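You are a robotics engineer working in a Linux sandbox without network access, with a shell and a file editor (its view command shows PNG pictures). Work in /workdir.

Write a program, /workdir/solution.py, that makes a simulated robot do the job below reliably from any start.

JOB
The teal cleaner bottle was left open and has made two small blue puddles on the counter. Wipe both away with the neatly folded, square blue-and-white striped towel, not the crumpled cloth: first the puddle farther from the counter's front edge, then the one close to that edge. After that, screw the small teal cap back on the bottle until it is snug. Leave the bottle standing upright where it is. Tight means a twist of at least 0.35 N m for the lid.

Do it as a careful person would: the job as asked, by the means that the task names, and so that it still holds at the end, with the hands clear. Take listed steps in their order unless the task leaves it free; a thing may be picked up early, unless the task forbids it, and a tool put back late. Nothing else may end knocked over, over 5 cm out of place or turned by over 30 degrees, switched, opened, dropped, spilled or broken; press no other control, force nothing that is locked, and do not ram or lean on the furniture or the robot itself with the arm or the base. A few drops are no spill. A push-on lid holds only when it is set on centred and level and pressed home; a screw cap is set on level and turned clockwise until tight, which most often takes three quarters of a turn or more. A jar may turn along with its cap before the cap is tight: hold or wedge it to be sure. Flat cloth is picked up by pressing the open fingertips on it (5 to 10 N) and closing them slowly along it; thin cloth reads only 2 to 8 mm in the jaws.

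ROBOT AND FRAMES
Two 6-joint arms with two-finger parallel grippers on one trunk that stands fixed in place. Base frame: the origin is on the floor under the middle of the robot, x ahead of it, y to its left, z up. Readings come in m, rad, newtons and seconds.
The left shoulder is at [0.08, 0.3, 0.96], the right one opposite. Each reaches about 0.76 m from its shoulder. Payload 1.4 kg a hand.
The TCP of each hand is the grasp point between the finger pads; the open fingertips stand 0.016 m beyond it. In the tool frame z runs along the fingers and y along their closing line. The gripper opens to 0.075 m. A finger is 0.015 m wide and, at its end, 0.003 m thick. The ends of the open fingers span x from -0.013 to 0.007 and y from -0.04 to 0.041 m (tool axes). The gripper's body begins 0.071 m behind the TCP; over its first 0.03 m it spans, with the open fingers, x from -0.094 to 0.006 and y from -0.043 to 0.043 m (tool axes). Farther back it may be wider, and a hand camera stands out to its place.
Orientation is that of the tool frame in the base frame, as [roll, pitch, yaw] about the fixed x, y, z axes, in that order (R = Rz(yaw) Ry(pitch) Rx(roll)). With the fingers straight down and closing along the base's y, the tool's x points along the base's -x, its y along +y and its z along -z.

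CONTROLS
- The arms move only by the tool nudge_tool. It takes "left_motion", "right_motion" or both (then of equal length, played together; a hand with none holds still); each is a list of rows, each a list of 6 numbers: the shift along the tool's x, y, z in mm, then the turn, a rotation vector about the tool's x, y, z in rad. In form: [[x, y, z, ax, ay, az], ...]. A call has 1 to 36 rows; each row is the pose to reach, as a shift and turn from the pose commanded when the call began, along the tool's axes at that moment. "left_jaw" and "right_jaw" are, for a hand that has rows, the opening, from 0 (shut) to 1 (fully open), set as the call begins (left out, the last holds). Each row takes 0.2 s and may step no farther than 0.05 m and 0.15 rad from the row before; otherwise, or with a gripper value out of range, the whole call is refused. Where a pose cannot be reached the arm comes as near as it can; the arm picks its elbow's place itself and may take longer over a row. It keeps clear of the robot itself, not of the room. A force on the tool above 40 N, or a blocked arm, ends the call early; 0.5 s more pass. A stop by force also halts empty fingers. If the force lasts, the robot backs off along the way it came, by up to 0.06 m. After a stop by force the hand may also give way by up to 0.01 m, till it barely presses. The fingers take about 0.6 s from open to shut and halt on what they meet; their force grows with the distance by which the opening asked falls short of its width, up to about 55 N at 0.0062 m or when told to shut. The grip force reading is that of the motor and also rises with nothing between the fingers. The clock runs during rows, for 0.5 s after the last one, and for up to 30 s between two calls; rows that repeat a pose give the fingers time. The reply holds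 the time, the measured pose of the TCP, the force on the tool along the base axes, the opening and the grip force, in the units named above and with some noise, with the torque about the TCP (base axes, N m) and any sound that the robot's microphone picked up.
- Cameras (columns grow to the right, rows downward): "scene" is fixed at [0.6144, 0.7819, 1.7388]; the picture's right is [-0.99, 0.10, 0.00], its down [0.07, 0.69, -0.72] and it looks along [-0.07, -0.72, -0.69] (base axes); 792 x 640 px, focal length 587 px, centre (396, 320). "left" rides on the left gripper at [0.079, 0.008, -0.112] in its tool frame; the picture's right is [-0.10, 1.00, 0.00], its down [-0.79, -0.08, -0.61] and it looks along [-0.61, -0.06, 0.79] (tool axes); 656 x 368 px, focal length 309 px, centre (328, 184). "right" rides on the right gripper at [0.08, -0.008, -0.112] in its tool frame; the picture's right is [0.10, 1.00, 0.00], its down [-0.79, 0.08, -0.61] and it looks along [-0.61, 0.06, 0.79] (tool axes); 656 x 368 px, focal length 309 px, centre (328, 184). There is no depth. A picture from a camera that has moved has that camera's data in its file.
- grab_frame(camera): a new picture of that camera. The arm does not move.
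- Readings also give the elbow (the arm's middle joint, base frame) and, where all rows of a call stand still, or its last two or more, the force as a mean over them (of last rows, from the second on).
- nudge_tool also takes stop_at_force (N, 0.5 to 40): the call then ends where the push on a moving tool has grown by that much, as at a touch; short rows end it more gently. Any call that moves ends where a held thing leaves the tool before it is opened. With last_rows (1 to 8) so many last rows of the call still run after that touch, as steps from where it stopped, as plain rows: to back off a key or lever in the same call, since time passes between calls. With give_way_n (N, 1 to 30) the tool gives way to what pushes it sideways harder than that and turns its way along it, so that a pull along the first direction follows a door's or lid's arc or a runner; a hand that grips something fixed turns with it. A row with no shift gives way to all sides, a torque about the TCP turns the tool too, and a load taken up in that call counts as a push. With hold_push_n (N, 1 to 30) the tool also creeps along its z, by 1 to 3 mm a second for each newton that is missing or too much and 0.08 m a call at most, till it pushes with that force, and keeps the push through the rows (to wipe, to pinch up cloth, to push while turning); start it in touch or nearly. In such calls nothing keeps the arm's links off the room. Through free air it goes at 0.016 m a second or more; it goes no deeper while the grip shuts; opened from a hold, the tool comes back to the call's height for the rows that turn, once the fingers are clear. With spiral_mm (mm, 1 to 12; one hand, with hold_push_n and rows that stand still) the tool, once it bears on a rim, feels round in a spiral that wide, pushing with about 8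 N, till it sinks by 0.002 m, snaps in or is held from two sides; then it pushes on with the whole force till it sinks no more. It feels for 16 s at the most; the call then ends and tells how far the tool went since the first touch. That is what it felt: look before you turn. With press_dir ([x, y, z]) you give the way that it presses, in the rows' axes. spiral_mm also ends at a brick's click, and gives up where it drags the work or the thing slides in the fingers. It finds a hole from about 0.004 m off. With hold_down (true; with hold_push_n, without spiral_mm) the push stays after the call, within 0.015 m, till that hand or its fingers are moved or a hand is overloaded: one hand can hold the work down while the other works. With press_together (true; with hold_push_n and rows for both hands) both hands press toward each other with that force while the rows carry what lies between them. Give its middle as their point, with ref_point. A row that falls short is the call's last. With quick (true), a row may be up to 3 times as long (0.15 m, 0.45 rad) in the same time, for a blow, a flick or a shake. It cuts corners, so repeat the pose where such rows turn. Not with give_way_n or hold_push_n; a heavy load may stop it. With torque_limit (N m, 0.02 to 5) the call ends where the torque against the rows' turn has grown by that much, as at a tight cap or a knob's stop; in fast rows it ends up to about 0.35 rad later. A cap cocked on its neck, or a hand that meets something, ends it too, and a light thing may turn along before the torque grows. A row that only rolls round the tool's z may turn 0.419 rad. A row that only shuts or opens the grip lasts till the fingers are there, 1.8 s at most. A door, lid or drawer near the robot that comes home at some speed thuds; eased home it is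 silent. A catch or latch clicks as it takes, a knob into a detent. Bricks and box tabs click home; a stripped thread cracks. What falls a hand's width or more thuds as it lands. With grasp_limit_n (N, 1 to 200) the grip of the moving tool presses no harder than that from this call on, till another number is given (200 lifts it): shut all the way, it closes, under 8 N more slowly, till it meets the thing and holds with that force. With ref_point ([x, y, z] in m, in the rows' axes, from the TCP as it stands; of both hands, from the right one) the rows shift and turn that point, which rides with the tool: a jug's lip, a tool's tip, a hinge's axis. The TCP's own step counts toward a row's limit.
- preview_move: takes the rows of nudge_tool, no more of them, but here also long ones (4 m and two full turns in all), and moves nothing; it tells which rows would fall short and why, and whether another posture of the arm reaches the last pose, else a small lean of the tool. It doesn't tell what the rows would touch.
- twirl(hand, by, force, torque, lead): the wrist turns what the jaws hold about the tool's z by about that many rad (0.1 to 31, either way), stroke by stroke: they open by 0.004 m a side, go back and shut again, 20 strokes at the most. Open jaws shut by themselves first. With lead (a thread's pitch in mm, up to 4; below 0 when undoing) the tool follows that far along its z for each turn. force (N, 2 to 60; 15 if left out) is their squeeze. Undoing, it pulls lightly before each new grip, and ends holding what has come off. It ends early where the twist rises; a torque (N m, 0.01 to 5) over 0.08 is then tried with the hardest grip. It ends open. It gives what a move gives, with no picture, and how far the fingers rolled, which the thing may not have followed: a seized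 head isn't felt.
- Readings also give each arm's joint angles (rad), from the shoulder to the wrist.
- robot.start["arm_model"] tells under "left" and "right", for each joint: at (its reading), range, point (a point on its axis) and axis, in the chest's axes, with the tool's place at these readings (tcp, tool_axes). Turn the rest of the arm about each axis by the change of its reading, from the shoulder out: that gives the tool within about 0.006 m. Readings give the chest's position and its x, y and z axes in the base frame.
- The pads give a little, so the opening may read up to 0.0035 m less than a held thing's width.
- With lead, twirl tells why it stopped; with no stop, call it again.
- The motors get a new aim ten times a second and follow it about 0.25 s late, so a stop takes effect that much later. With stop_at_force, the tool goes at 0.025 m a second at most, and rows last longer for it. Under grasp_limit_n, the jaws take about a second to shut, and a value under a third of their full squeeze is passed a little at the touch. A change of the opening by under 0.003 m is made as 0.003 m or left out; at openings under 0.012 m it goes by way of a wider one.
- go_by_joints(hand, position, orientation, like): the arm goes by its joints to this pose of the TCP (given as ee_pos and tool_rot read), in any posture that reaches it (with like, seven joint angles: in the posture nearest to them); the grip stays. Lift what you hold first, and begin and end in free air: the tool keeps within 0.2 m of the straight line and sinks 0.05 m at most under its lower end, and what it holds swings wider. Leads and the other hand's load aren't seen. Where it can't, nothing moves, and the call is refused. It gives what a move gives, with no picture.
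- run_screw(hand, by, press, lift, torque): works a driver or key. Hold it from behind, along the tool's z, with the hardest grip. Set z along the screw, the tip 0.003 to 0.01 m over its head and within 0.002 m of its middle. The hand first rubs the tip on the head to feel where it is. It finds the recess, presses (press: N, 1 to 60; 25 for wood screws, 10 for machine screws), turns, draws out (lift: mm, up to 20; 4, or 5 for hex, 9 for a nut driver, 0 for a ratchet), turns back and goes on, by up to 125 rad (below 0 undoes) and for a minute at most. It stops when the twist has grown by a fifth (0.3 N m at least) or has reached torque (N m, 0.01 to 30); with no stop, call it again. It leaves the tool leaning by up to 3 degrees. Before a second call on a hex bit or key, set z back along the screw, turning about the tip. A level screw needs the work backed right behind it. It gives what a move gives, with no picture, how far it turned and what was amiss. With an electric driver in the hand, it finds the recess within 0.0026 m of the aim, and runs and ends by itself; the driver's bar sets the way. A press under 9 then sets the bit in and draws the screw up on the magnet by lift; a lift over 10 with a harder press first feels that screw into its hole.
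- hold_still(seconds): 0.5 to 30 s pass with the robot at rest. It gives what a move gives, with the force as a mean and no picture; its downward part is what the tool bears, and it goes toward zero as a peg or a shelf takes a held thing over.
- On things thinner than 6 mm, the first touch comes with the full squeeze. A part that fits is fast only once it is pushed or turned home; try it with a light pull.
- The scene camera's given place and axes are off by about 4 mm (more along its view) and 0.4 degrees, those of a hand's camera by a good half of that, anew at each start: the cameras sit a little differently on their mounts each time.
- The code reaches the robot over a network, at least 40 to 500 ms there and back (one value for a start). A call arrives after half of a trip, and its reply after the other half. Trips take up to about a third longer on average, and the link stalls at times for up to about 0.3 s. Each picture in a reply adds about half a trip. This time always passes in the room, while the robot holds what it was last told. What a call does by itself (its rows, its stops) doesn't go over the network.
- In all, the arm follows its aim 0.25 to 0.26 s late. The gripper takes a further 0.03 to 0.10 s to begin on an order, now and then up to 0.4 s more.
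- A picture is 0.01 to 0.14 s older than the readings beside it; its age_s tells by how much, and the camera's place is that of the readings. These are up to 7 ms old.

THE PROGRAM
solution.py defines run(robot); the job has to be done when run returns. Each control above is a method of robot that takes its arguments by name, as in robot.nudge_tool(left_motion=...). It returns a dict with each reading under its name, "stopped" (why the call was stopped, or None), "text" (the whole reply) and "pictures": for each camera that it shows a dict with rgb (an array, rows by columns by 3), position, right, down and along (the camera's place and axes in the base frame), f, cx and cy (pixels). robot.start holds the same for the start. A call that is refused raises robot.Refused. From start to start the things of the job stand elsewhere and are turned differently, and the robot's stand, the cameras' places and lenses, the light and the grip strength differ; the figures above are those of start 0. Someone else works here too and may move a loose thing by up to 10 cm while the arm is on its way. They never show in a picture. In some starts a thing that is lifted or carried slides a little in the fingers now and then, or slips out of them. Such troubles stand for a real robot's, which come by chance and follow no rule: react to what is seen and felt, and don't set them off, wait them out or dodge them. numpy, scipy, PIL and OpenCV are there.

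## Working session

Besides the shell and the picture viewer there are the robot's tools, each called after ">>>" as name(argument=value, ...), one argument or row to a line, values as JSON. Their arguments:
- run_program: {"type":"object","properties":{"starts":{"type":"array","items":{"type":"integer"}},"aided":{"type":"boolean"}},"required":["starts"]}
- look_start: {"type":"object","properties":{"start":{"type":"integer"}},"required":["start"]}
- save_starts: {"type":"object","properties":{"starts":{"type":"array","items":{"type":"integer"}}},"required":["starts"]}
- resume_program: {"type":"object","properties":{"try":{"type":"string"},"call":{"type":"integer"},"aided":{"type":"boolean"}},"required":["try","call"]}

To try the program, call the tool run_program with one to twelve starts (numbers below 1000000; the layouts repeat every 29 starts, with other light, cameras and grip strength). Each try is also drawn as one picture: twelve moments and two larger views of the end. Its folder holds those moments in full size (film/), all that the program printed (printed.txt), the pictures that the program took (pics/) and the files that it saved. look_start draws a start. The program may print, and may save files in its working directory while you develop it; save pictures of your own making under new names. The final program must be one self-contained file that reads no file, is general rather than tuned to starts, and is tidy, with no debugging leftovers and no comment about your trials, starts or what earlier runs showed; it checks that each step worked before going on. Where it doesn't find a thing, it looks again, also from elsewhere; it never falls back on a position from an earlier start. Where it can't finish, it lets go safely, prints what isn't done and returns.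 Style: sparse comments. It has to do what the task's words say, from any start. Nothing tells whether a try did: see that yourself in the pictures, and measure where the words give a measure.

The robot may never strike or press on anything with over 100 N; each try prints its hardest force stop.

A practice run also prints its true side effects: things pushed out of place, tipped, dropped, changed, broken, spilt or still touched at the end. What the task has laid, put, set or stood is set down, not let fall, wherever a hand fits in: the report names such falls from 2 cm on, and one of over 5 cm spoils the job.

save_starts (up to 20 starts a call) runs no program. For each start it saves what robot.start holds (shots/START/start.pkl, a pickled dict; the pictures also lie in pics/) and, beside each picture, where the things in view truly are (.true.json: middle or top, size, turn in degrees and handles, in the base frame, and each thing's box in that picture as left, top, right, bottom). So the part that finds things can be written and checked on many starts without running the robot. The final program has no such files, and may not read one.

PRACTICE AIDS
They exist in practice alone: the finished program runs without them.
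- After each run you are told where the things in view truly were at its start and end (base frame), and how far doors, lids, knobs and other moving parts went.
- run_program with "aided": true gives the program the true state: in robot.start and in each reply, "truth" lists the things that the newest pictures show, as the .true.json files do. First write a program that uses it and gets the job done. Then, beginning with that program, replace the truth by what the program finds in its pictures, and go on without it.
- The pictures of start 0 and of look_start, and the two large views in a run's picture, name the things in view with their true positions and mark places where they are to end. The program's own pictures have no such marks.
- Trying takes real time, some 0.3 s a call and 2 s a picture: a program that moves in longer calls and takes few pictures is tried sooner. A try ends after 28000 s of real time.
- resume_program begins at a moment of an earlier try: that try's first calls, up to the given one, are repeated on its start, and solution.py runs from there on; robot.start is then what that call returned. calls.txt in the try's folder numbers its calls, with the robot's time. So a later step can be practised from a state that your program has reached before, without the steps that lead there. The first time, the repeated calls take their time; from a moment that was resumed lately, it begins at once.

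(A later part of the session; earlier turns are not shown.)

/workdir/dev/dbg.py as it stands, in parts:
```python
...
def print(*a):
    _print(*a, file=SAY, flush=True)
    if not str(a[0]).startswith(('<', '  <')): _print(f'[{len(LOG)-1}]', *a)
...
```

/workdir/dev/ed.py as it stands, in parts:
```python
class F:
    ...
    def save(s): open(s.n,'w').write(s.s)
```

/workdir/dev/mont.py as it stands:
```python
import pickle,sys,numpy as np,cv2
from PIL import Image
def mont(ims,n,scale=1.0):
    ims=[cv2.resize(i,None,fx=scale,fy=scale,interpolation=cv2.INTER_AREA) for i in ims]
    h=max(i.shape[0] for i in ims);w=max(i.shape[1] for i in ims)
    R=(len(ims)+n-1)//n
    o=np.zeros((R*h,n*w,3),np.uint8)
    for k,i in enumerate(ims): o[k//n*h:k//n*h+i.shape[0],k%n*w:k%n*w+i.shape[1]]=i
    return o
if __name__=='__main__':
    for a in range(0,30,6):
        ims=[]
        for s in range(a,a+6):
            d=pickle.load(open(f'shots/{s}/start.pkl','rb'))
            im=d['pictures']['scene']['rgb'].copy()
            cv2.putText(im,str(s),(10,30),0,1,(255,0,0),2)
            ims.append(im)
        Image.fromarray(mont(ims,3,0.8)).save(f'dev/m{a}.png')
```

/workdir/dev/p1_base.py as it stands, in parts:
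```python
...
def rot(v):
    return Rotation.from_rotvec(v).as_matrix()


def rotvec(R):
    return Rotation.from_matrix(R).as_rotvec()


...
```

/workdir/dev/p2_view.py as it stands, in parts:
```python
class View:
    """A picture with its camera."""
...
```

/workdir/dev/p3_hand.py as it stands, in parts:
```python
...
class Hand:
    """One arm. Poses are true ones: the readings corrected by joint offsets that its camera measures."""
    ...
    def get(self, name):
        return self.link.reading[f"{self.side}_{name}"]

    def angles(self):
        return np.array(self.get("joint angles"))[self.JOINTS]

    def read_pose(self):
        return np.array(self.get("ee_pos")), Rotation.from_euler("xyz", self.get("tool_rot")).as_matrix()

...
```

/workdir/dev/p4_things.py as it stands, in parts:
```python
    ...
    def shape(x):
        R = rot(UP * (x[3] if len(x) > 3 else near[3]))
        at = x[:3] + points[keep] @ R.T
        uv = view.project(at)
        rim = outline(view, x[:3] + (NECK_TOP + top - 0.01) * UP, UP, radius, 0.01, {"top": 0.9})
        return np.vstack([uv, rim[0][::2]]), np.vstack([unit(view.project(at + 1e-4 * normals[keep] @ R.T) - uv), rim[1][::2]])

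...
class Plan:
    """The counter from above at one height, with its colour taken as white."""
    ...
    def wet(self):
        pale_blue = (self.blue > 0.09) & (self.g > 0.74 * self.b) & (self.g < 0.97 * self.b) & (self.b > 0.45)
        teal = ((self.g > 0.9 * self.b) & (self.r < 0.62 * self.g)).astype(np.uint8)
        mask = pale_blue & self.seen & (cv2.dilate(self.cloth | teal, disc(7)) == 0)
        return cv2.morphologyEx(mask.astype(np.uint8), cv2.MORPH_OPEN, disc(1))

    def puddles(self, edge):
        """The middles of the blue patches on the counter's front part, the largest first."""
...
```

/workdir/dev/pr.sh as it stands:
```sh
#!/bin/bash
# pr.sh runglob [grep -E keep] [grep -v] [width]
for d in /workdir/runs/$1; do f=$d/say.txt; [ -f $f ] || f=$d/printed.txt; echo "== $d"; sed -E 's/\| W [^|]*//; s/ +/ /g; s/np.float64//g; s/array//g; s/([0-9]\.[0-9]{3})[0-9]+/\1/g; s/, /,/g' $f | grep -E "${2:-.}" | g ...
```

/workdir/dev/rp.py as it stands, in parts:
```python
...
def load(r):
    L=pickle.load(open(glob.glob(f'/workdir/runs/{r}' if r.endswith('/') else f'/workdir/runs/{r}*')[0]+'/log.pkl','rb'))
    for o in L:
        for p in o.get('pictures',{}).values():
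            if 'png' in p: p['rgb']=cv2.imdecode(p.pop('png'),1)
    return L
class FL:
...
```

>>> run_program(
  starts=[29,30,31,32,33,34,35,36,37,38,39,28],
  aided=true,
)

```text
start 29: the program ran to its end; ended at 125 s after 73 calls; force stops 0; side effects: none; picture: runs/023_start29/film.png
truly, at the start (base frame, m): folded tea towel middle [0.68, 0.35, 0.922], turned -90.0 degrees; cleaner bottle middle [0.537, -0.099, 1.038], turned 0.0 degrees; lid middle [0.55, -0.03, 0.926], turned -90.0 degrees; utensil drawer middle [0.688, 0.278, 0.727], slid to 0.0 (shut 0.0, open 0.42); towel drawer middle [0.687, -0.39, 0.725], slid to 0.0 (shut 0.0, open 0.42); dish cloth middle [0.702, 0.582, 0.927], its own corners [[0.622, 0.619, 0.915], [0.635, 0.56, 0.916], [0.769, 0.48, 0.915], [0.778, 0.689, 0.915]], 53% lying open; mug middle [0.805, -0.33, 0.961], turned -120.0 degrees
truly, at the end (base frame, m): folded tea towel middle [0.69, 0.345, 0.922], turned -95.0 degrees; cleaner bottle middle [0.537, -0.099, 1.038], turned 0.0 degrees; lid middle [0.55, -0.03, 0.926], turned -90.0 degrees
truly, parts that move: utensil drawer slides from 0 (shut) to 420 (open) mm: 0 at the start, 0 to 0 on the way, 0 at the end; towel drawer slides from 0 (shut) to 420 (open) mm: 0 at the start, 0 to 0 on the way, 0 at the end
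[65] Trouble: a move was refused (row 1 steps farther than a row can; nothing moved).
[66] Trouble: the right arm has no clear way.
[67] Trouble: the right arm has no clear way.
[68] Trouble: the right arm has no clear way.
[69] Trouble: the right arm has no clear way.
[70] Trouble: the right arm has no clear way.
[71] Trouble: the right arm has no clear way.
[72] Not done: screwing the cap tight.

start 30: the program ran to its end; ended at 388 s after 260 calls; force stops 0; side effects: none; picture: runs/023_start30/film.png
truly, at the start (base frame, m): folded tea towel middle [0.68, 0.35, 0.922], turned -90.0 degrees; cleaner bottle middle [0.644, -0.222, 1.038], turned 52.0 degrees; lid middle [0.55, -0.03, 0.926], turned -90.0 degrees; utensil drawer middle [0.688, 0.278, 0.727], slid to 0.0 (shut 0.0, open 0.42); towel drawer middle [0.687, -0.39, 0.725], slid to 0.0 (shut 0.0, open 0.42); dish cloth middle [0.702, 0.582, 0.927], its own corners [[0.622, 0.619, 0.915], [0.635, 0.56, 0.916], [0.769, 0.48, 0.915], [0.778, 0.689, 0.915]], 53% lying open; mug middle [0.805, -0.33, 0.961], turned -120.0 degrees
truly, at the end (base frame, m): folded tea towel middle [0.681, 0.347, 0.922], turned -92.0 degrees; cleaner bottle middle [0.638, -0.227, 1.038], turned 49.0 degrees; lid middle [0.638, -0.227, 1.154], turned 30.0 degrees
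truly, parts that move: utensil drawer slides from 0 (shut) to 420 (open) mm: 0 at the start, 0 to 0 on the way, 0 at the end; towel drawer slides from 0 (shut) to 420 (open) mm: 0 at the start, 0 to 0 on the way, 0 at the end
[260] Both puddles are wiped and the cap is tight.

start 31: the program ran to its end; ended at 424 s after 266 calls; force stops 0; side effects: none; picture: runs/023_start31/film.png
truly, at the start (base frame, m): folded tea towel middle [0.68, 0.3, 0.922], turned -90.0 degrees; cleaner bottle middle [0.543, -0.16, 1.038], turned -169.0 degrees; lid middle [0.55, -0.08, 0.926], turned -90.0 degrees; utensil drawer middle [0.688, 0.228, 0.727], slid to 0.0 (shut 0.0, open 0.42); towel drawer middle [0.687, -0.44, 0.725], slid to 0.0 (shut 0.0, open 0.42); dish cloth middle [0.702, 0.532, 0.927], its own corners [[0.622, 0.569, 0.915], [0.635, 0.51, 0.916], [0.769, 0.43, 0.915], [0.778, 0.639, 0.915]], 53% lying open
truly, at the end (base frame, m): folded tea towel middle [0.683, 0.292, 0.922], turned -97.0 degrees; cleaner bottle middle [0.537, -0.174, 1.038], turned -172.0 degrees; lid middle [0.537, -0.174, 1.154], turned 100.0 degrees
truly, parts that move: utensil drawer slides from 0 (shut) to 420 (open) mm: 0 at the start, 0 to 0 on the way, 0 at the end; towel drawer slides from 0 (shut) to 420 (open) mm: 0 at the start, 0 to 0 on the way, 0 at the end
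[266] Both puddles are wiped and the cap is tight.

start 32: the program ran to its end; ended at 328 s after 223 calls; force stops 0; side effects: none; picture: runs/023_start32/film.png
truly, at the start (base frame, m): folded tea towel middle [0.53, 0.25, 0.922], turned -90.0 degrees; cleaner bottle middle [0.532, -0.206, 1.038], turned -30.0 degrees; dish cloth middle [0.552, 0.482, 0.927], its own corners [[0.472, 0.519, 0.915], [0.485, 0.46, 0.916], [0.619, 0.38, 0.915], [0.628, 0.589, 0.915]], 53% lying open; lid middle [0.4, -0.13, 0.926], turned -90.0 degrees; utensil drawer middle [0.538, 0.178, 0.727], slid to 0.0 (shut 0.0, open 0.42); towel drawer middle [0.537, -0.49, 0.725], slid to 0.0 (shut 0.0, open 0.42); mug middle [0.655, -0.43, 0.961], turned -120.0 degrees
truly, at the end (base frame, m): folded tea towel middle [0.536, 0.24, 0.922], turned -98.0 degrees; cleaner bottle middle [0.518, -0.201, 1.038], turned -27.0 degrees; lid middle [0.518, -0.201, 1.154], turned 55.0 degrees; dish cloth middle [0.552, 0.482, 0.927], its own corners [[0.472, 0.519, 0.915], [0.485, 0.46, 0.916], [0.619, 0.38, 0.915], [0.628, 0.589, 0.915]], 53% lying open; utensil drawer middle [0.538, 0.178, 0.727], slid to 0.0 (shut 0.0, open 0.42); mug middle [0.655, -0.43, 0.961], turned -120.0 degrees
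truly, parts that move: utensil drawer slides from 0 (shut) to 420 (open) mm: 0 at the start, 0 to 0 on the way, 0 at the end; towel drawer slides from 0 (shut) to 420 (open) mm: 0 at the start, 0 to 0 on the way, 0 at the end
[223] Both puddles are wiped and the cap is tight.

start 33: the program ran to its end; ended at 390 s after 276 calls; force stops 0; side effects: none; picture: runs/023_start33/film.png
truly, at the start (base frame, m): folded tea towel middle [0.53, 0.25, 0.922], turned -90.0 degrees; cleaner bottle middle [0.617, -0.27, 1.038], turned 69.0 degrees; dish cloth middle [0.552, 0.482, 0.927], its own corners [[0.472, 0.519, 0.915], [0.485, 0.46, 0.916], [0.619, 0.38, 0.915], [0.628, 0.589, 0.915]], 53% lying open; lid middle [0.4, -0.13, 0.926], turned -90.0 degrees; utensil drawer middle [0.538, 0.178, 0.727], slid to 0.0 (shut 0.0, open 0.42); towel drawer middle [0.537, -0.49, 0.725], slid to 0.0 (shut 0.0, open 0.42); mug middle [0.655, -0.43, 0.961], turned -120.0 degrees
truly, at the end (base frame, m): folded tea towel middle [0.53, 0.24, 0.922], turned -90.0 degrees; cleaner bottle middle [0.613, -0.263, 1.038], turned 62.0 degrees; dish cloth middle [0.552, 0.482, 0.927], its own corners [[0.472, 0.519, 0.915], [0.485, 0.46, 0.916], [0.619, 0.38, 0.915], [0.628, 0.589, 0.915]], 53% lying open; lid middle [0.613, -0.263, 1.154], turned 36.0 degrees; utensil drawer middle [0.538, 0.178, 0.727], slid to 0.0 (shut 0.0, open 0.42); mug middle [0.655, -0.43, 0.961], turned -120.0 degrees
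truly, parts that move: utensil drawer slides from 0 (shut) to 420 (open) mm: 0 at the start, 0 to 0 on the way, 0 at the end; towel drawer slides from 0 (shut) to 420 (open) mm: 0 at the start, 0 to 0 on the way, 0 at the end
[276] Both puddles are wiped and the cap is tight.

start 34: the program ran to its end; ended at 317 s after 199 calls; force stops 0; side effects: none; picture: runs/023_start34/film.png
truly, at the start (base frame, m): folded tea towel middle [0.68, 0.3, 0.922], turned -90.0 degrees; cleaner bottle middle [0.564, -0.193, 1.038], turned 2.0 degrees; lid middle [0.55, -0.08, 0.926], turned -90.0 degrees; utensil drawer middle [0.688, 0.228, 0.727], slid to 0.0 (shut 0.0, open 0.42); towel drawer middle [0.687, -0.44, 0.725], slid to 0.0 (shut 0.0, open 0.42); dish cloth middle [0.702, 0.532, 0.927], its own corners [[0.622, 0.569, 0.915], [0.635, 0.51, 0.916], [0.769, 0.43, 0.915], [0.778, 0.639, 0.915]], 53% lying open
truly, at the end (base frame, m): folded tea towel middle [0.69, 0.285, 0.922], turned -105.0 degrees; cleaner bottle middle [0.568, -0.194, 1.038], turned 0.0 degrees; lid middle [0.568, -0.194, 1.154], turned 60.0 degrees
truly, parts that move: utensil drawer slides from 0 (shut) to 420 (open) mm: 0 at the start, 0 to 0 on the way, 0 at the end; towel drawer slides from 0 (shut) to 420 (open) mm: 0 at the start, 0 to 0 on the way, 0 at the end
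[199] Both puddles are wiped and the cap is tight.

start 35: the program ran to its end; ended at 401 s after 279 calls; force stops 0; side effects: none; picture: runs/023_start35/film.png
truly, at the start (base frame, m): folded tea towel middle [0.68, 0.3, 0.922], turned -90.0 degrees; cleaner bottle middle [0.694, -0.213, 1.038], turned 54.0 degrees; lid middle [0.55, -0.08, 0.926], turned -90.0 degrees; utensil drawer middle [0.688, 0.228, 0.727], slid to 0.0 (shut 0.0, open 0.42); towel drawer middle [0.687, -0.44, 0.725], slid to 0.0 (shut 0.0, open 0.42); dish cloth middle [0.702, 0.532, 0.927], its own corners [[0.622, 0.569, 0.915], [0.635, 0.51, 0.916], [0.769, 0.43, 0.915], [0.778, 0.639, 0.915]], 53% lying open
truly, at the end (base frame, m): folded tea towel middle [0.686, 0.287, 0.922], turned -101.0 degrees; cleaner bottle middle [0.684, -0.206, 1.038], turned 54.0 degrees
truly, parts that move: utensil drawer slides from 0 (shut) to 420 (open) mm: 0 at the start, 0 to 0 on the way, 0 at the end; towel drawer slides from 0 (shut) to 420 (open) mm: 0 at the start, 0 to 0 on the way, 0 at the end
[279] Both puddles are wiped and the cap is tight.

start 36: the program ran to its end; ended at 448 s after 285 calls; force stops 0; side effects: none; picture: runs/023_start36/film.png
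truly, at the start (base frame, m): folded tea towel middle [0.68, 0.3, 0.922], turned -90.0 degrees; cleaner bottle middle [0.557, -0.335, 1.038], turned -9.0 degrees; lid middle [0.55, -0.08, 0.926], turned -90.0 degrees; utensil drawer middle [0.688, 0.228, 0.727], slid to 0.0 (shut 0.0, open 0.42); dish cloth middle [0.702, 0.532, 0.927], its own corners [[0.622, 0.569, 0.915], [0.635, 0.51, 0.916], [0.769, 0.43, 0.915], [0.778, 0.639, 0.915]], 53% lying open; towel drawer middle [0.687, -0.44, 0.725], slid to 0.0 (shut 0.0, open 0.42)
truly, at the end (base frame, m): folded tea towel middle [0.68, 0.288, 0.922], turned -96.0 degrees; cleaner bottle middle [0.543, -0.335, 1.038], turned -11.0 degrees; lid middle [0.543, -0.335, 1.154], turned 37.0 degrees
truly, parts that move: utensil drawer slides from 0 (shut) to 420 (open) mm: 0 at the start, 0 to 0 on the way, 0 at the end; towel drawer slides from 0 (shut) to 420 (open) mm: 0 at the start, 0 to 0 on the way, 0 at the end
[244] Trouble: the bottle slipped while it was moved.
[285] Both puddles are wiped and the cap is tight.

start 37: the program ran to its end; ended at 331 s after 232 calls; force stops 0; side effects: none; picture: runs/023_start37/film.png
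truly, at the start (base frame, m): folded tea towel middle [0.53, 0.25, 0.922], turned -90.0 degrees; cleaner bottle middle [0.558, -0.273, 1.038], turned -18.0 degrees; dish cloth middle [0.552, 0.482, 0.927], its own corners [[0.472, 0.519, 0.915], [0.485, 0.46, 0.916], [0.619, 0.38, 0.915], [0.628, 0.589, 0.915]], 53% lying open; lid middle [0.4, -0.13, 0.926], turned -90.0 degrees; utensil drawer middle [0.538, 0.178, 0.727], slid to 0.0 (shut 0.0, open 0.42); towel drawer middle [0.537, -0.49, 0.725], slid to 0.0 (shut 0.0, open 0.42)
truly, at the end (base frame, m): folded tea towel middle [0.534, 0.229, 0.922], turned -96.0 degrees; cleaner bottle middle [0.553, -0.272, 1.038], turned -15.0 degrees; lid middle [0.553, -0.272, 1.153], turned 49.0 degrees; dish cloth middle [0.552, 0.482, 0.927], its own corners [[0.472, 0.519, 0.915], [0.485, 0.46, 0.916], [0.619, 0.38, 0.915], [0.628, 0.589, 0.915]], 53% lying open; utensil drawer middle [0.538, 0.178, 0.727], slid to 0.0 (shut 0.0, open 0.42); mug middle [0.655, -0.43, 0.961], turned -120.0 degrees
truly, parts that move: utensil drawer slides from 0 (shut) to 420 (open) mm: 0 at the start, 0 to 0 on the way, 0 at the end; towel drawer slides from 0 (shut) to 420 (open) mm: 0 at the start, 0 to 0 on the way, 0 at the end
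[232] Both puddles are wiped and the cap is tight.

start 38: the program ran to its end; ended at 1130 s after 577 calls; force stops 1, the hardest at 40 N; side effects: none; picture: runs/023_start38/film.png
truly, at the start (base frame, m): folded tea towel middle [0.68, 0.35, 0.922], turned -90.0 degrees; cleaner bottle middle [0.673, -0.148, 1.038], turned 121.0 degrees; lid middle [0.55, -0.03, 0.926], turned -90.0 degrees; utensil drawer middle [0.688, 0.278, 0.727], slid to 0.0 (shut 0.0, open 0.42); towel drawer middle [0.687, -0.39, 0.725], slid to 0.0 (shut 0.0, open 0.42); dish cloth middle [0.702, 0.582, 0.927], its own corners [[0.622, 0.619, 0.915], [0.635, 0.56, 0.916], [0.769, 0.48, 0.915], [0.778, 0.689, 0.915]], 53% lying open
truly, at the end (base frame, m): folded tea towel middle [0.57, -0.019, 0.922], turned -155.0 degrees; cleaner bottle middle [0.701, -0.188, 1.038], turned 111.0 degrees
truly, parts that move: utensil drawer slides from 0 (shut) to 420 (open) mm: 0 at the start, 0 to 0 on the way, 0 at the end; towel drawer slides from 0 (shut) to 420 (open) mm: 0 at the start, 0 to 0 on the way, 0 at the end
[123] Trouble: a puddle still shows.
[137] Trouble: the left arm was stopped on its way.
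[258] Trouble: a puddle still shows.
[373] Trouble: a puddle still shows.
[577] Not done: wiping the near puddle, putting the towel back.

start 39: the program ran to its end; ended at 362 s after 231 calls; force stops 0; side effects: none; picture: runs/023_start39/film.png
truly, at the start (base frame, m): folded tea towel middle [0.68, 0.35, 0.922], turned -90.0 degrees; cleaner bottle middle [0.631, -0.084, 1.038], turned -66.0 degrees; lid middle [0.55, -0.03, 0.926], turned -90.0 degrees; utensil drawer middle [0.688, 0.278, 0.727], slid to 0.0 (shut 0.0, open 0.42); towel drawer middle [0.687, -0.39, 0.725], slid to 0.0 (shut 0.0, open 0.42); dish cloth middle [0.702, 0.582, 0.927], its own corners [[0.622, 0.619, 0.915], [0.635, 0.56, 0.916], [0.769, 0.48, 0.915], [0.778, 0.689, 0.915]], 53% lying open; mug middle [0.805, -0.33, 0.961], turned -120.0 degrees
truly, at the end (base frame, m): folded tea towel middle [0.68, 0.344, 0.922], turned -96.0 degrees; cleaner bottle middle [0.617, -0.081, 1.038], turned -64.0 degrees
truly, parts that move: utensil drawer slides from 0 (shut) to 420 (open) mm: 0 at the start, 0 to 0 on the way, 0 at the end; towel drawer slides from 0 (shut) to 420 (open) mm: 0 at the start, 0 to 0 on the way, 0 at the end
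[231] Both puddles are wiped and the cap is tight.

start 28: the program ran to its end; ended at 438 s after 249 calls; force stops 0; side effects: none; picture: runs/023_start28/film.png
truly, at the start (base frame, m): folded tea towel middle [0.68, 0.35, 0.922], turned -90.0 degrees; cleaner bottle middle [0.644, -0.054, 1.038], turned -94.0 degrees; lid middle [0.55, -0.03, 0.926], turned -90.0 degrees; utensil drawer middle [0.688, 0.278, 0.727], slid to 0.0 (shut 0.0, open 0.42); towel drawer middle [0.687, -0.39, 0.725], slid to 0.0 (shut 0.0, open 0.42); dish cloth middle [0.702, 0.582, 0.927], its own corners [[0.622, 0.619, 0.915], [0.635, 0.56, 0.916], [0.769, 0.48, 0.915], [0.778, 0.689, 0.915]], 53% lying open; mug middle [0.805, -0.33, 0.961], turned -120.0 degrees
truly, at the end (base frame, m): folded tea towel middle [0.681, 0.35, 0.922], turned -85.0 degrees; cleaner bottle middle [0.64, -0.061, 1.038], turned -97.0 degrees
truly, parts that move: utensil drawer slides from 0 (shut) to 420 (open) mm: 0 at the start, 0 to 0 on the way, 0 at the end; towel drawer slides from 0 (shut) to 420 (open) mm: 0 at the start, 0 to 0 on the way, 0 at the end
[249] Both puddles are wiped and the cap is tight.
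```

```bash
cd /workdir/dev; ./pr.sh '023_start29' '.' '^$' 170 | tail -n 22; sed -E 's/\| B .*//; s/ +/ /g; s/np.float64//g; s/array//g; s/([0-9]\.[0-9]{3})[0-9]+/\1/g' ../runs/023_start38/say.txt | head -60 | cut -c1-170
```

```text
<45> wet 0.0 | B [0.537,-0.099,1.038] 0.0 0 C [0.55,-0.03,0.926] -90.0 0
<49> cap None [ 0.550 -0.093 0.913 3.142] | B [0.537,-0.099,1.038] 0.0 0 C [0.55,-0.03,0.926] -90.0 0
<52> cap None [ 0.550 -0.093 0.913 3.142] | B [0.537,-0.099,1.038] 0.0 0 C [0.55,-0.03,0.926] -90.0 0
<55> cap None [ 0.550 -0.093 0.913 0.002] | B [0.537,-0.099,1.038] 0.0 0 C [0.55,-0.03,0.926] -90.0 0
<57> cap [ 0.556 -0.024 0.926 ] [ 0.550 -0.100 0.908 -0.005] | B [0.537,-0.099,1.038] 0.0 0 C [0.55,-0.03,0.926] -90.0 0
 <59> TEXT right hand out of reach,approached as far as the arm can: row 10 (row 10: the arm would meet the other arm; short by 0.02 m and 0.052 rad)
<60> inspect [ 0.528 -0.095 0.922 0.063] 0.209 0.463 0.471 | B [0.537,-0.099,1.038] 0.0 0 C [0.55,-0.03,0.926] -90.0 0
<60> close look [ 0.550 -0.026 0.929] [ 0.555 -0.025 0.926 ] | B [0.537,-0.099,1.038] 0.0 0 C [0.55,-0.03,0.926] -90.0 0
<60> grasp right [-18. 11.] 0.053 | B [0.537,-0.099,1.038] 0.0 0 C [0.55,-0.03,0.926] -90.0 0
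 <62> TEXT right hand out of reach,approached as far as the arm can: row 2 (row 2: the arm would meet the other arm; short by 0.017 m and 0.105 rad)
<63> close look [ 0.550 -0.025 0.929] | B [0.537,-0.099,1.038] 0.0 0 C [0.55,-0.03,0.926] -90.0 0
 <64> TEXT right hand out of reach,approached as far as the arm can: row 2 (row 2: the arm would meet the other arm; short by 0.004 m and 0.035 rad)
 <65> TEXT right hand out of reach,approached as far as the arm can: row 1 (row 1: the arm would meet the other arm; short by 0.025 m and 0.052 rad)
Trouble: a move was refused (row 1 steps farther than a row can; nothing moved).
Trouble: the right arm has no clear way.
Trouble: the right arm has no clear way.
Trouble: the right arm has no clear way.
Trouble: the right arm has no clear way.
Trouble: the right arm has no clear way.
Trouble: the right arm has no clear way.
<72> end | B [0.537,-0.099,1.038] 0.0 0 C [0.55,-0.03,0.926] -90.0 0
Not done: screwing the cap tight.
<7> puddles [([0.667, 0.185]), ([ 0.570, -0.272])] | W [0.68, 0.35] -90.0 
<11> towel (([0.688, 0.342]), (0.052)) [0.066 0.049 0.049 1.920 0.63 4.225] | W [0.68, 0.35] -90.0 
<11> hold 0.02 49 | W [0.68, 0.35] -90.0 
<13> at hover (([0.686, 0.356]), (0.052)) | W [0.68, 0.35] -90.0 
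<15> pressed [-1.753 0.120 -0.800] [ 0.141 0.290 -0.026] | W [0.68, 0.35] -90.0 
<28> towel (([0.698, 0.328]), (-0.104)) [0.066 0.049 0.049 1.920 0.63 4.225] | W [0.691, 0.336] -97.0 
<28> wet 0.0 | W [0.691, 0.336] -97.0 
<28> hold 0.06 47 | W [0.691, 0.336] -97.0 
<30> at hover (([0.698, 0.33 ]), (-0.104)) | W [0.691, 0.336] -97.0 
<32> pressed [-2.067 2.707 -0.654] [0.464 0.392 0.095] | W [0.691, 0.336] -97.0 
 <41> STOP stopped in row 7 (left hand): the force on the tool passed its limit at 40 N (the readings are from after the stop); the commanded pose is now the measured one
<46> towel (([ 0.622, -0.046]), (1.151)) [0.066 0.049 0.049 1.920 0.63 4.225] | W [0.599, -0.042] -24.0 
<47> wet 25.599 | W [0.599, -0.042] -24.0 
<47> hold 0.06 47 | W [0.599, -0.042] -24.0 
<49> at hover (([ 0.602, -0.036]), (1.151)) | W [0.599, -0.042] -24.0 
<51> pressed [-4.769 -4.692 -0.648] [-0.288 1.116 -1.002] | W [0.6, -0.042] -24.0 
<62> towel (([ 0.604, -0.086]), (1.151)) [0.066 0.049 0.049 1.920 0.63 4.225] | W [0.581, -0.083] -26.0 
<63> wet 28.84 | W [0.581, -0.083] -26.0 
<63> hold 0.06 47 | W [0.581, -0.083] -26.0 
<65> at hover (([ 0.6 , -0.084]), (1.151)) | W [0.581, -0.083] -26.0 
<67> pressed [-5.368 -3.876 -0.076] [-0.315 1.215 -0.937] | W [0.582, -0.084] -25.0 
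<77> towel (([ 0.598, -0.1 ]), (1.361)) [0.066 0.049 0.049 1.920 0.63 4.225] | W [0.574, -0.102] -14.0 
<78> wet 27.48 | W [0.574, -0.102] -14.0 
<78> hold 0.06 47 | W [0.574, -0.102] -14.0 
<80> at hover (([ 0.594, -0.1 ]), (1.308)) | W [0.574, -0.102] -14.0 
<82> pressed [-4.516 -5.347 0.345] [-0.568 0.585 -0.714] | W [0.575, -0.103] -14.0 
 <97> TEXT left hand out of reach, approached as far as the arm can: row 16 (row 16: the arm can't take that pose from this posture; short by 0.004 m and 0.0 rad)
 <100> TEXT left hand out of reach, approached as far as the arm can: row 3 (row 3: the arm can't take that pose from this posture; short by 0.007 m and 0.0 rad)
<103> towel (([0.644, 0.334]), (0.785)) [0.066 0.049 0.049 1.920 0.63 4.225] | W [0.636, 0.33] -47.0 
<104> wet 30.199 | W [0.636, 0.33] -47.0 
<104> hold 0.06 47 | W [0.636, 0.33] -47.0 
<106> at hover (([0.64 , 0.336]), (0.785)) | W [0.636, 0.33] -47.0 
<108> pressed [ 4.400 -5.907 -2.039] [ 0.360 -0.093 -0.244] | W [0.646, 0.329] -46.0 
<122> towel (([ 0.624, -0.042]), (-1.413)) [0.066 0.049 0.049 1.920 0.63 4.225] | W [0.614, -0.043] 13.0 
<123> wet 27.32 | W [0.614, -0.043] 13.0 
Trouble: a puddle still shows.
<124> puddles [([0.667, 0.185]), ([ 0.570, -0.272])] | W [0.614, -0.043] 13.0 
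<127> towel (([ 0.624, -0.042]), (-1.413)) [-0.045 0.052 0.052 2.045 0.917 4.088] | W [0.614, -0.043] 13.0 
<127> hold 0.06 47 | W [0.614, -0.043] 13.0 
<129> at hover (([ 0.62, -0.04]), (-1.361)) | W [0.614, -0.043] 13.0 
<131> pressed [ 0.849 -8.750 -2.165] [-0.57 -0.279 -0.613 ] | W [0.621, -0.044] 16.0 
 <137> STOP stopped in row 19 (left hand): the arm was blocked; the commanded pose is now the measured one
Trouble: the left arm was stopped on its way.
<138> puddles [([0.667, 0.185]), ([ 0.570, -0.272])] | W [0.593, -0.098] 52.0 
<141> towel (([ 0.602, -0.098]), (-0.785)) [-0.045 0.052 0.052 2.045 0.917 4.088] | W [0.593, -0.098] 52.0 
<141> hold 0.06 47 | W [0.593, -0.098] 52.0 
<143> at hover (([ 0.602, -0.098]), (-0.785)) | W [0.593, -0.098] 52.0 
<145> pressed [-1.552 3.166 -0.039] [0.163 0.567 0.063] | W [0.593, -0.098] 52.0 
<166> towel (([0.666, 0.344]), (-1.099)) [-0.045 0.052 0.052 2.045 0.917 4.088] | W [0.66, 0.341] 28.0 
<167> wet 29.919 | W [0.66, 0.341] 28.0 
<167> hold 0.06 47 | W [0.66, 0.341] 28.0 
<169> at hover (([0.67 , 0.344]), (-1.047)) | W [0.66, 0.341] 28.0 
<171> pressed [-0.209 2.939 -1.100] [ 0.408 0.137 -0.101] | W [0.662, 0.341] 28.0 
<186> towel (([ 0.62 , -0.074]), (0.157)) [-0.045 0.052 0.052 2.045 0.917 4.088] | W [0.61, -0.065] 104.0 
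<187> wet 29.919 | W [0.61, -0.065] 104.0 
<187> hold 0.06 47 | W [0.61, -0.065] 104.0 
<189> at hover (([ 0.618, -0.066]), (0.104)) | W [0.61, -0.065] 104.0 
<191> pressed [-3.411 0.924 0.008] [ 0.078 0.843 -0.075] | W [0.61, -0.065] 104.0 
<212> towel (([0.668, 0.336]), (-0.052)) [-0.045 0.052 0.052 2.045 0.917 4.088] | W [0.661, 0.344] 87.0 
<213> wet 30.919 | W [0.661, 0.344] 87.0 
```

View /workdir/runs/023_start38/film.png

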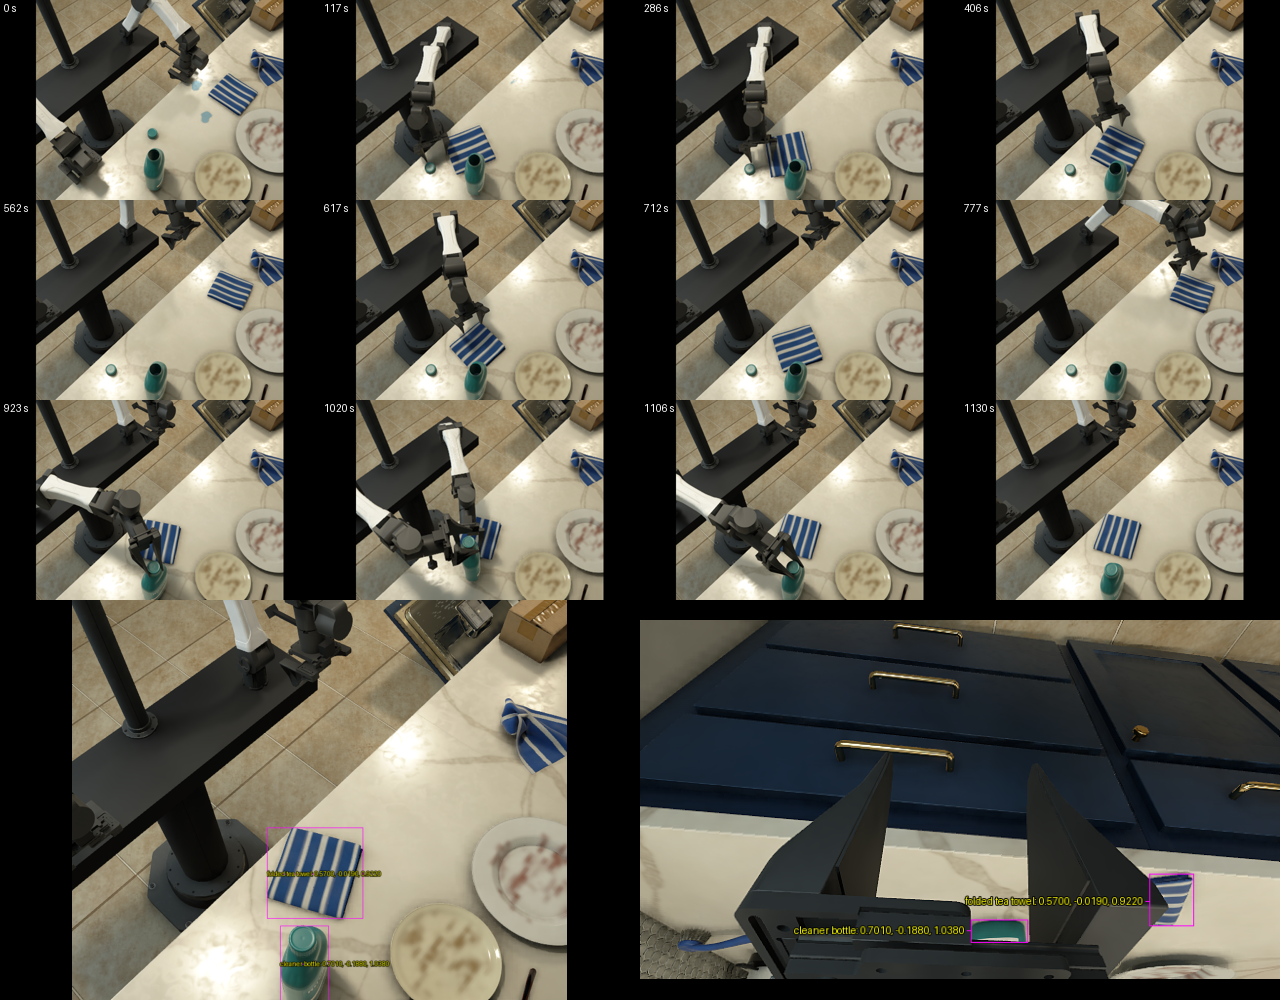

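```bash
cd /workdir/dev; python3 - <<'E'
from rp import *
L=load('023_start38/')
for i in range(9): print(i,L[i].get('call',[''])[0],list(L[i].get('pictures',{})))
v=View(L[7]['pictures']['scene'])
P=Plan(v)
print(P.puddles(0.46))
top=np.stack([P.r,P.g,P.b],-1);top=np.clip(top*170,0,255).astype(np.uint8)
m=top.copy();m[P.wet()>0]=(255,0,0)
a=np.vstack([top[::-1,::-1],m[::-1,::-1]])
im=np.zeros((700,792+600,3),np.uint8);im[:v.rgb.shape[0],:v.rgb.shape[1]]=v.rgb[:700,:792];im[:,792:]=a
Image.fromarray(im).save('v.png')
for xy in ((0.667,0.185),(0.57,-0.272),(0.53,0.28),(0.53,0.29),(0.54,0.28)):
    i,j=np.abs(P.X-xy[0]).argmin(),np.abs(P.Y-xy[1]).argmin();print(xy,P.r[i,j],P.g[i,j],P.b[i,j],P.blue[i,j])
E
```

```text
0  ['scene', 'right', 'left']
1 go_by_joints []
2 nudge_tool []
3 go_by_joints []
4 nudge_tool []
5 grab_frame ['scene']
6 grab_frame ['scene']
7 grab_frame ['scene']
8 grab_frame ['scene']
[array([ 0.5702, -0.2724]), array([0.6673, 0.1851])]Traceback (most recent call last):
  File "<stdin>", line 10, in <module>
ValueError: could not broadcast input array from shape (700,601,3) into shape (700,600,3)
```

View /workdir/dev/v.png

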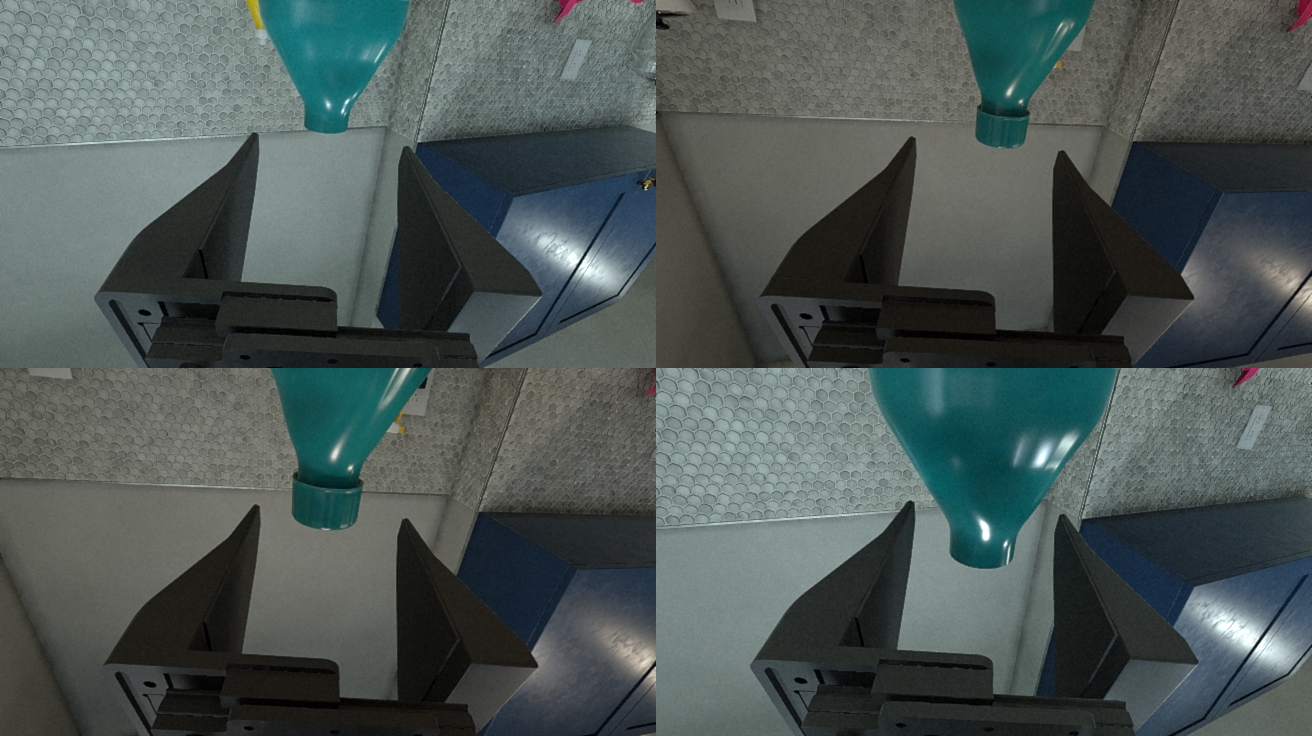

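```bash
cd /workdir/dev; python3 - <<'E'
from rp import *
L=load('023_start38/')
v=View(L[7]['pictures']['scene'])
P=Plan(v)
top=np.stack([P.r,P.g,P.b],-1);top=np.clip(top*170,0,255).astype(np.uint8)
m=top.copy();m[P.wet()>0]=(255,0,0)
a=np.vstack([top[::-1,::-1],m[::-1,::-1]])
H,W=v.rgb.shape[:2]
im=np.zeros((max(H,len(a)),W+a.shape[1],3),np.uint8);im[:H,:W]=v.rgb;im[:len(a),W:]=a
Image.fromarray(im).save('v.png')
for xy in ((0.667,0.185),(0.57,-0.272),(0.53,0.28),(0.53,0.29),(0.54,0.28)):
    i,j=np.abs(P.X-xy[0]).argmin(),np.abs(P.Y-xy[1]).argmin();print(xy,P.r[i,j],P.g[i,j],P.b[i,j],P.blue[i,j])
E
```

```text
(0.667, 0.185) 0.64533436 0.810644 0.94318277 0.18177924
(0.57, -0.272) 1.2340789 1.3188534 1.5160452 0.1006978
(0.53, 0.28) 0.8159033 1.0134081 1.1887451 0.1814626
(0.53, 0.29) 0.86036295 1.0612772 1.252995 0.18149196
(0.54, 0.28) 0.7657698 0.954302 1.1221741 0.1839085
```

View /workdir/dev/v.png

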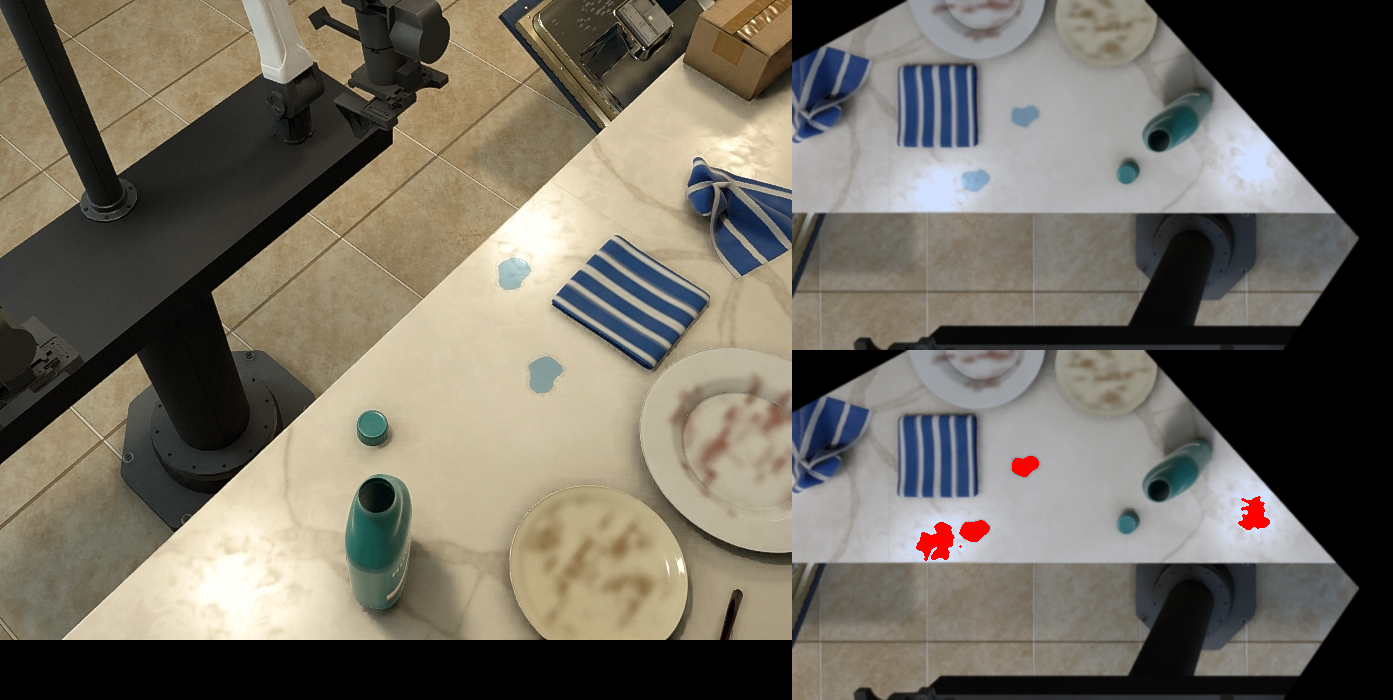

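```bash
cd /workdir/dev; python3 - <<'E'
from rp import *
def track(run,side,lo,hi):
    L=load(run);link=FL(L[0]);h=Hand(link,side);sent=h.sent
    for i,o in enumerate(L[1:hi],1):
        n,k=o['call']
        if side+'_ee_pos' in o: link.reading=o
        if n=='go_by_joints' and k['hand']==side: sent=np.array(k['position']),Rotation.from_euler('xyz',k['orientation']).as_matrix()
        elif side+'_motion' in k:
            r=np.array(k[side+'_motion'][-1]);p,R=sent;sent=p+R@r[:3]/1000,R@rot(r[3:])
            if o['stopped']: sent=h.read_pose()
        else: continue
        p,R=h.read_pose()
        if i>=lo: print(i,len(k.get(side+'_motion',[])),((p-sent[0])*1e3).round(1),np.degrees(rotvec(R@sent[1].T)).round(1),h.angles().round(2),[l[:150] for l in o['text'].split('\n') if 'reach' in l or 'command' in l])
track('023_start29/','right',46,73)
print()
track('023_start38/','left',76,108)
E
```

```text
48 3 [ 1.7 -0.7 -0.4] [ 0.1  0.  -0. ] [-0.   -0.32  1.92  1.35  1.59  0.02] []
51 10 [ 1.4 -0.9  1.5] [-0.2 -0.1  0.3] [-0.9  -0.33  1.91  1.36  1.59  0.02] []
54 16 [ 1.  -0.3  1.1] [ 0.1 -0.  -0.2] [ 0.7  -0.33  1.92  1.36  1.59  0.03] []
58 5 [ 0.8 -0.   1.1] [ 0.1 -0.  -0.3] [ 0.7  -0.33  1.92  1.36  1.59  0.03] []
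59 11 [-16.5 -14.1   6. ] [-1.1  1.5  2.2] [0.72 0.48 1.02 1.2  1.8  0.45] ['right hand out of reach, approached as far as the arm can: row 10 (row 10: the arm would meet the other arm; short by 0.02 m and 0.052 rad)']
61 5 [-16.2 -13.4   6.1] [-1.   1.4  2.3] [0.72 0.49 1.02 1.21 1.8  0.45] []
62 8 [-101.2  -11.4   44.8] [-0.6 23.8 31.6] [0.72 0.49 1.02 1.21 1.8  0.45] ['right hand out of reach, approached as far as the arm can: row 2 (row 2: the arm would meet the other arm; short by 0.017 m and 0.105 rad)']
64 11 [-136.8    7.3   60.2] [ 0.6 52.  29.8] [0.72 0.48 1.05 1.16 1.81 0.45] ['right hand out of reach, approached as far as the arm can: row 2 (row 2: the arm would meet the other arm; short by 0.004 m and 0.035 rad)']
65 12 [-266.8   21.1  108. ] [-1.6 80.3 45.2] [0.72 0.48 1.05 1.16 1.81 0.45] ['right hand out of reach, approached as far as the arm can: row 1 (row 1: the arm would meet the other arm; short by 0.025 m and 0.052 rad)']

79 16 [-6.3  1.2 -3.2] [ 0.8  1.6 -1. ] [0.76 0.86 0.71 0.87 1.86 0.28] []
81 4 [-4.6 -3.3 -0.9] [ 0.1  0.7 -0.6] [0.74 1.01 0.56 0.86 1.86 0.27] []
82 6 [ 15.2 -19.4  48.9] [-6.2 -6.8 -0.1] [0.74 1.   0.6  0.82 1.85 0.28] []
83 13 [17.9 -4.7 53.6] [-4.5 -6.8  1.5] [0.81 1.17 0.28 0.92 1.88 0.29] []
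84 6 [ 17.4 -15.5  67.9] [-7.  -8.1  0.4] [0.89 1.2  0.31 0.72 1.89 0.28] []
85 7 [ 16.9 -27.2  86. ] [-9.7 -9.9 -0.3] [0.92 1.22 0.31 0.62 1.92 0.24] []
86 7 [ 18.2 -14.6  66.4] [-6.5 -8.4  0.3] [0.87 1.19 0.32 0.72 1.85 0.22] []
87 7 [ 12.2 -29.1  80.9] [-9.5 -9.  -1.1] [0.91 1.2  0.35 0.62 1.87 0.2 ] []
88 6 [ 15.8 -30.5  66. ] [-8.7 -9.2 -1.4] [0.83 1.17 0.33 0.77 1.8  0.15] []
89 11 [ 14.9 -35.9  53.2] [-8.7 -7.7 -1.8] [0.74 1.   0.61 0.75 1.69 0.09] []
90 13 [ 18.6 -34.4  49.1] [-7.5 -8.  -2.4] [ 0.62  0.71  1.13  0.52  1.59 -0.03] []
91 6 [ 24.  -33.6  45.8] [-6.2 -8.2 -2.8] [ 0.48  0.56  1.36  0.44  1.47 -0.16] []
92 6 [ 27.3 -26.9  42.3] [-4.6 -8.3 -2.8] [ 0.32  0.47  1.51  0.41  1.35 -0.3 ] []
93 6 [ 27.  -22.8  38.8] [-2.9 -7.9 -3. ] [ 0.16  0.42  1.56  0.45  1.23 -0.47] []
94 6 [ 22.6 -17.1  35.1] [-1.4 -7.1 -3.1] [-0.03  0.42  1.55  0.55  1.11 -0.65] []
95 6 [ 20.2 -13.2  32.6] [-0.3 -6.1 -2.9] [-0.2   0.49  1.42  0.7   1.01 -0.86] []
96 8 [10.2 -2.1 29.8] [ 0.8 -3.9 -1.4] [-0.3   0.68  1.12  0.9   0.95 -1.  ] []
97 18 [ 2.7  3.8 49.1] [ 1.  -5.7 -0.7] [-0.28  1.1   0.3   1.24  0.95 -0.99] ["left hand out of reach, approached as far as the arm can: row 16 (row 16: the arm can't take that pose from this posture; short by 0.004 m and 0.0 rad"]
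98 1 [-5.1  2.4 42.4] [ 0.2 -3.3 -0.8] [-0.28  1.11  0.31  1.24  0.95 -0.98] []
99 4 [-10.    0.4   6.5] [ 0.1  1.1 -0.5] [-0.28  1.1   0.34  1.2   0.93 -0.97] []
100 4 [  5.6 -11.  -24.8] [ 0.2  2.2 -0.9] [-0.29  1.08  0.34  1.28  0.93 -1.01] ["left hand out of reach, approached as far as the arm can: row 3 (row 3: the arm can't take that pose from this posture; short by 0.007 m and 0.0 rad)"]
101 11 [  5.3  -7.9 -10.7] [ 0.6  1.6 -0.9] [ 0.07  0.08  1.31  1.25  1.57 -0.07] []
105 9 [  2.6  -9.7 -11.6] [ 0.7  1.1 -0.5] [-0.14  0.41  1.48  0.52  1.33 -0.35] []
107 4 [ 2.5 -6.5 -4.3] [ 0.6  0.2 -0.8] [-0.13  0.51  1.44  0.44  1.33 -0.34] []
```

>>> save_starts(
  starts=[40,41,42,43,44,45,46,47,48,49,50,51,52,53,54,55,56,57,58,59],
)

```text
shots/40: start.pkl, pics/000_scene.true.json, pics/000_right.true.json, pics/000_left.true.json
shots/41: start.pkl, pics/000_scene.true.json, pics/000_right.true.json, pics/000_left.true.json
shots/42: start.pkl, pics/000_scene.true.json, pics/000_right.true.json, pics/000_left.true.json
shots/43: start.pkl, pics/000_scene.true.json, pics/000_right.true.json, pics/000_left.true.json
shots/44: start.pkl, pics/000_scene.true.json, pics/000_right.true.json, pics/000_left.true.json
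shots/45: start.pkl, pics/000_scene.true.json, pics/000_right.true.json, pics/000_left.true.json
shots/46: start.pkl, pics/000_scene.true.json, pics/000_right.true.json, pics/000_left.true.json
shots/47: start.pkl, pics/000_scene.true.json, pics/000_right.true.json, pics/000_left.true.json
shots/48: start.pkl, pics/000_scene.true.json, pics/000_right.true.json, pics/000_left.true.json
shots/49: start.pkl, pics/000_scene.true.json, pics/000_right.true.json, pics/000_left.true.json
shots/50: start.pkl, pics/000_scene.true.json, pics/000_right.true.json, pics/000_left.true.json
shots/51: start.pkl, pics/000_scene.true.json, pics/000_right.true.json, pics/000_left.true.json
shots/52: start.pkl, pics/000_scene.true.json, pics/000_right.true.json, pics/000_left.true.json
shots/53: start.pkl, pics/000_scene.true.json, pics/000_right.true.json, pics/000_left.true.json
shots/54: start.pkl, pics/000_scene.true.json, pics/000_right.true.json, pics/000_left.true.json
shots/55: start.pkl, pics/000_scene.true.json, pics/000_right.true.json, pics/000_left.true.json
shots/56: start.pkl, pics/000_scene.true.json, pics/000_right.true.json, pics/000_left.true.json
shots/57: start.pkl, pics/000_scene.true.json, pics/000_right.true.json, pics/000_left.true.json
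shots/58: start.pkl, pics/000_scene.true.json, pics/000_right.true.json, pics/000_left.true.json
shots/59: start.pkl, pics/000_scene.true.json, pics/000_right.true.json, pics/000_left.true.json
```

>>> save_starts(
  starts=[60,61,62,63,64,65,66,67,68,69,70,71,72,73,74,75,76,77,78,79],
)

```text
shots/60: start.pkl, pics/000_scene.true.json, pics/000_right.true.json, pics/000_left.true.json
shots/61: start.pkl, pics/000_scene.true.json, pics/000_right.true.json, pics/000_left.true.json
shots/62: start.pkl, pics/000_scene.true.json, pics/000_right.true.json, pics/000_left.true.json
shots/63: start.pkl, pics/000_scene.true.json, pics/000_right.true.json, pics/000_left.true.json
shots/64: start.pkl, pics/000_scene.true.json, pics/000_right.true.json, pics/000_left.true.json
shots/65: start.pkl, pics/000_scene.true.json, pics/000_right.true.json, pics/000_left.true.json
shots/66: start.pkl, pics/000_scene.true.json, pics/000_right.true.json, pics/000_left.true.json
shots/67: start.pkl, pics/000_scene.true.json, pics/000_right.true.json, pics/000_left.true.json
shots/68: start.pkl, pics/000_scene.true.json, pics/000_right.true.json, pics/000_left.true.json
shots/69: start.pkl, pics/000_scene.true.json, pics/000_right.true.json, pics/000_left.true.json
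shots/70: start.pkl, pics/000_scene.true.json, pics/000_right.true.json, pics/000_left.true.json
shots/71: start.pkl, pics/000_scene.true.json, pics/000_right.true.json, pics/000_left.true.json
shots/72: start.pkl, pics/000_scene.true.json, pics/000_right.true.json, pics/000_left.true.json
shots/73: start.pkl, pics/000_scene.true.json, pics/000_right.true.json, pics/000_left.true.json
shots/74: start.pkl, pics/000_scene.true.json, pics/000_right.true.json, pics/000_left.true.json
shots/75: start.pkl, pics/000_scene.true.json, pics/000_right.true.json, pics/000_left.true.json
shots/76: start.pkl, pics/000_scene.true.json, pics/000_right.true.json, pics/000_left.true.json
shots/77: start.pkl, pics/000_scene.true.json, pics/000_right.true.json, pics/000_left.true.json
shots/78: start.pkl, pics/000_scene.true.json, pics/000_right.true.json, pics/000_left.true.json
shots/79: start.pkl, pics/000_scene.true.json, pics/000_right.true.json, pics/000_left.true.json
```

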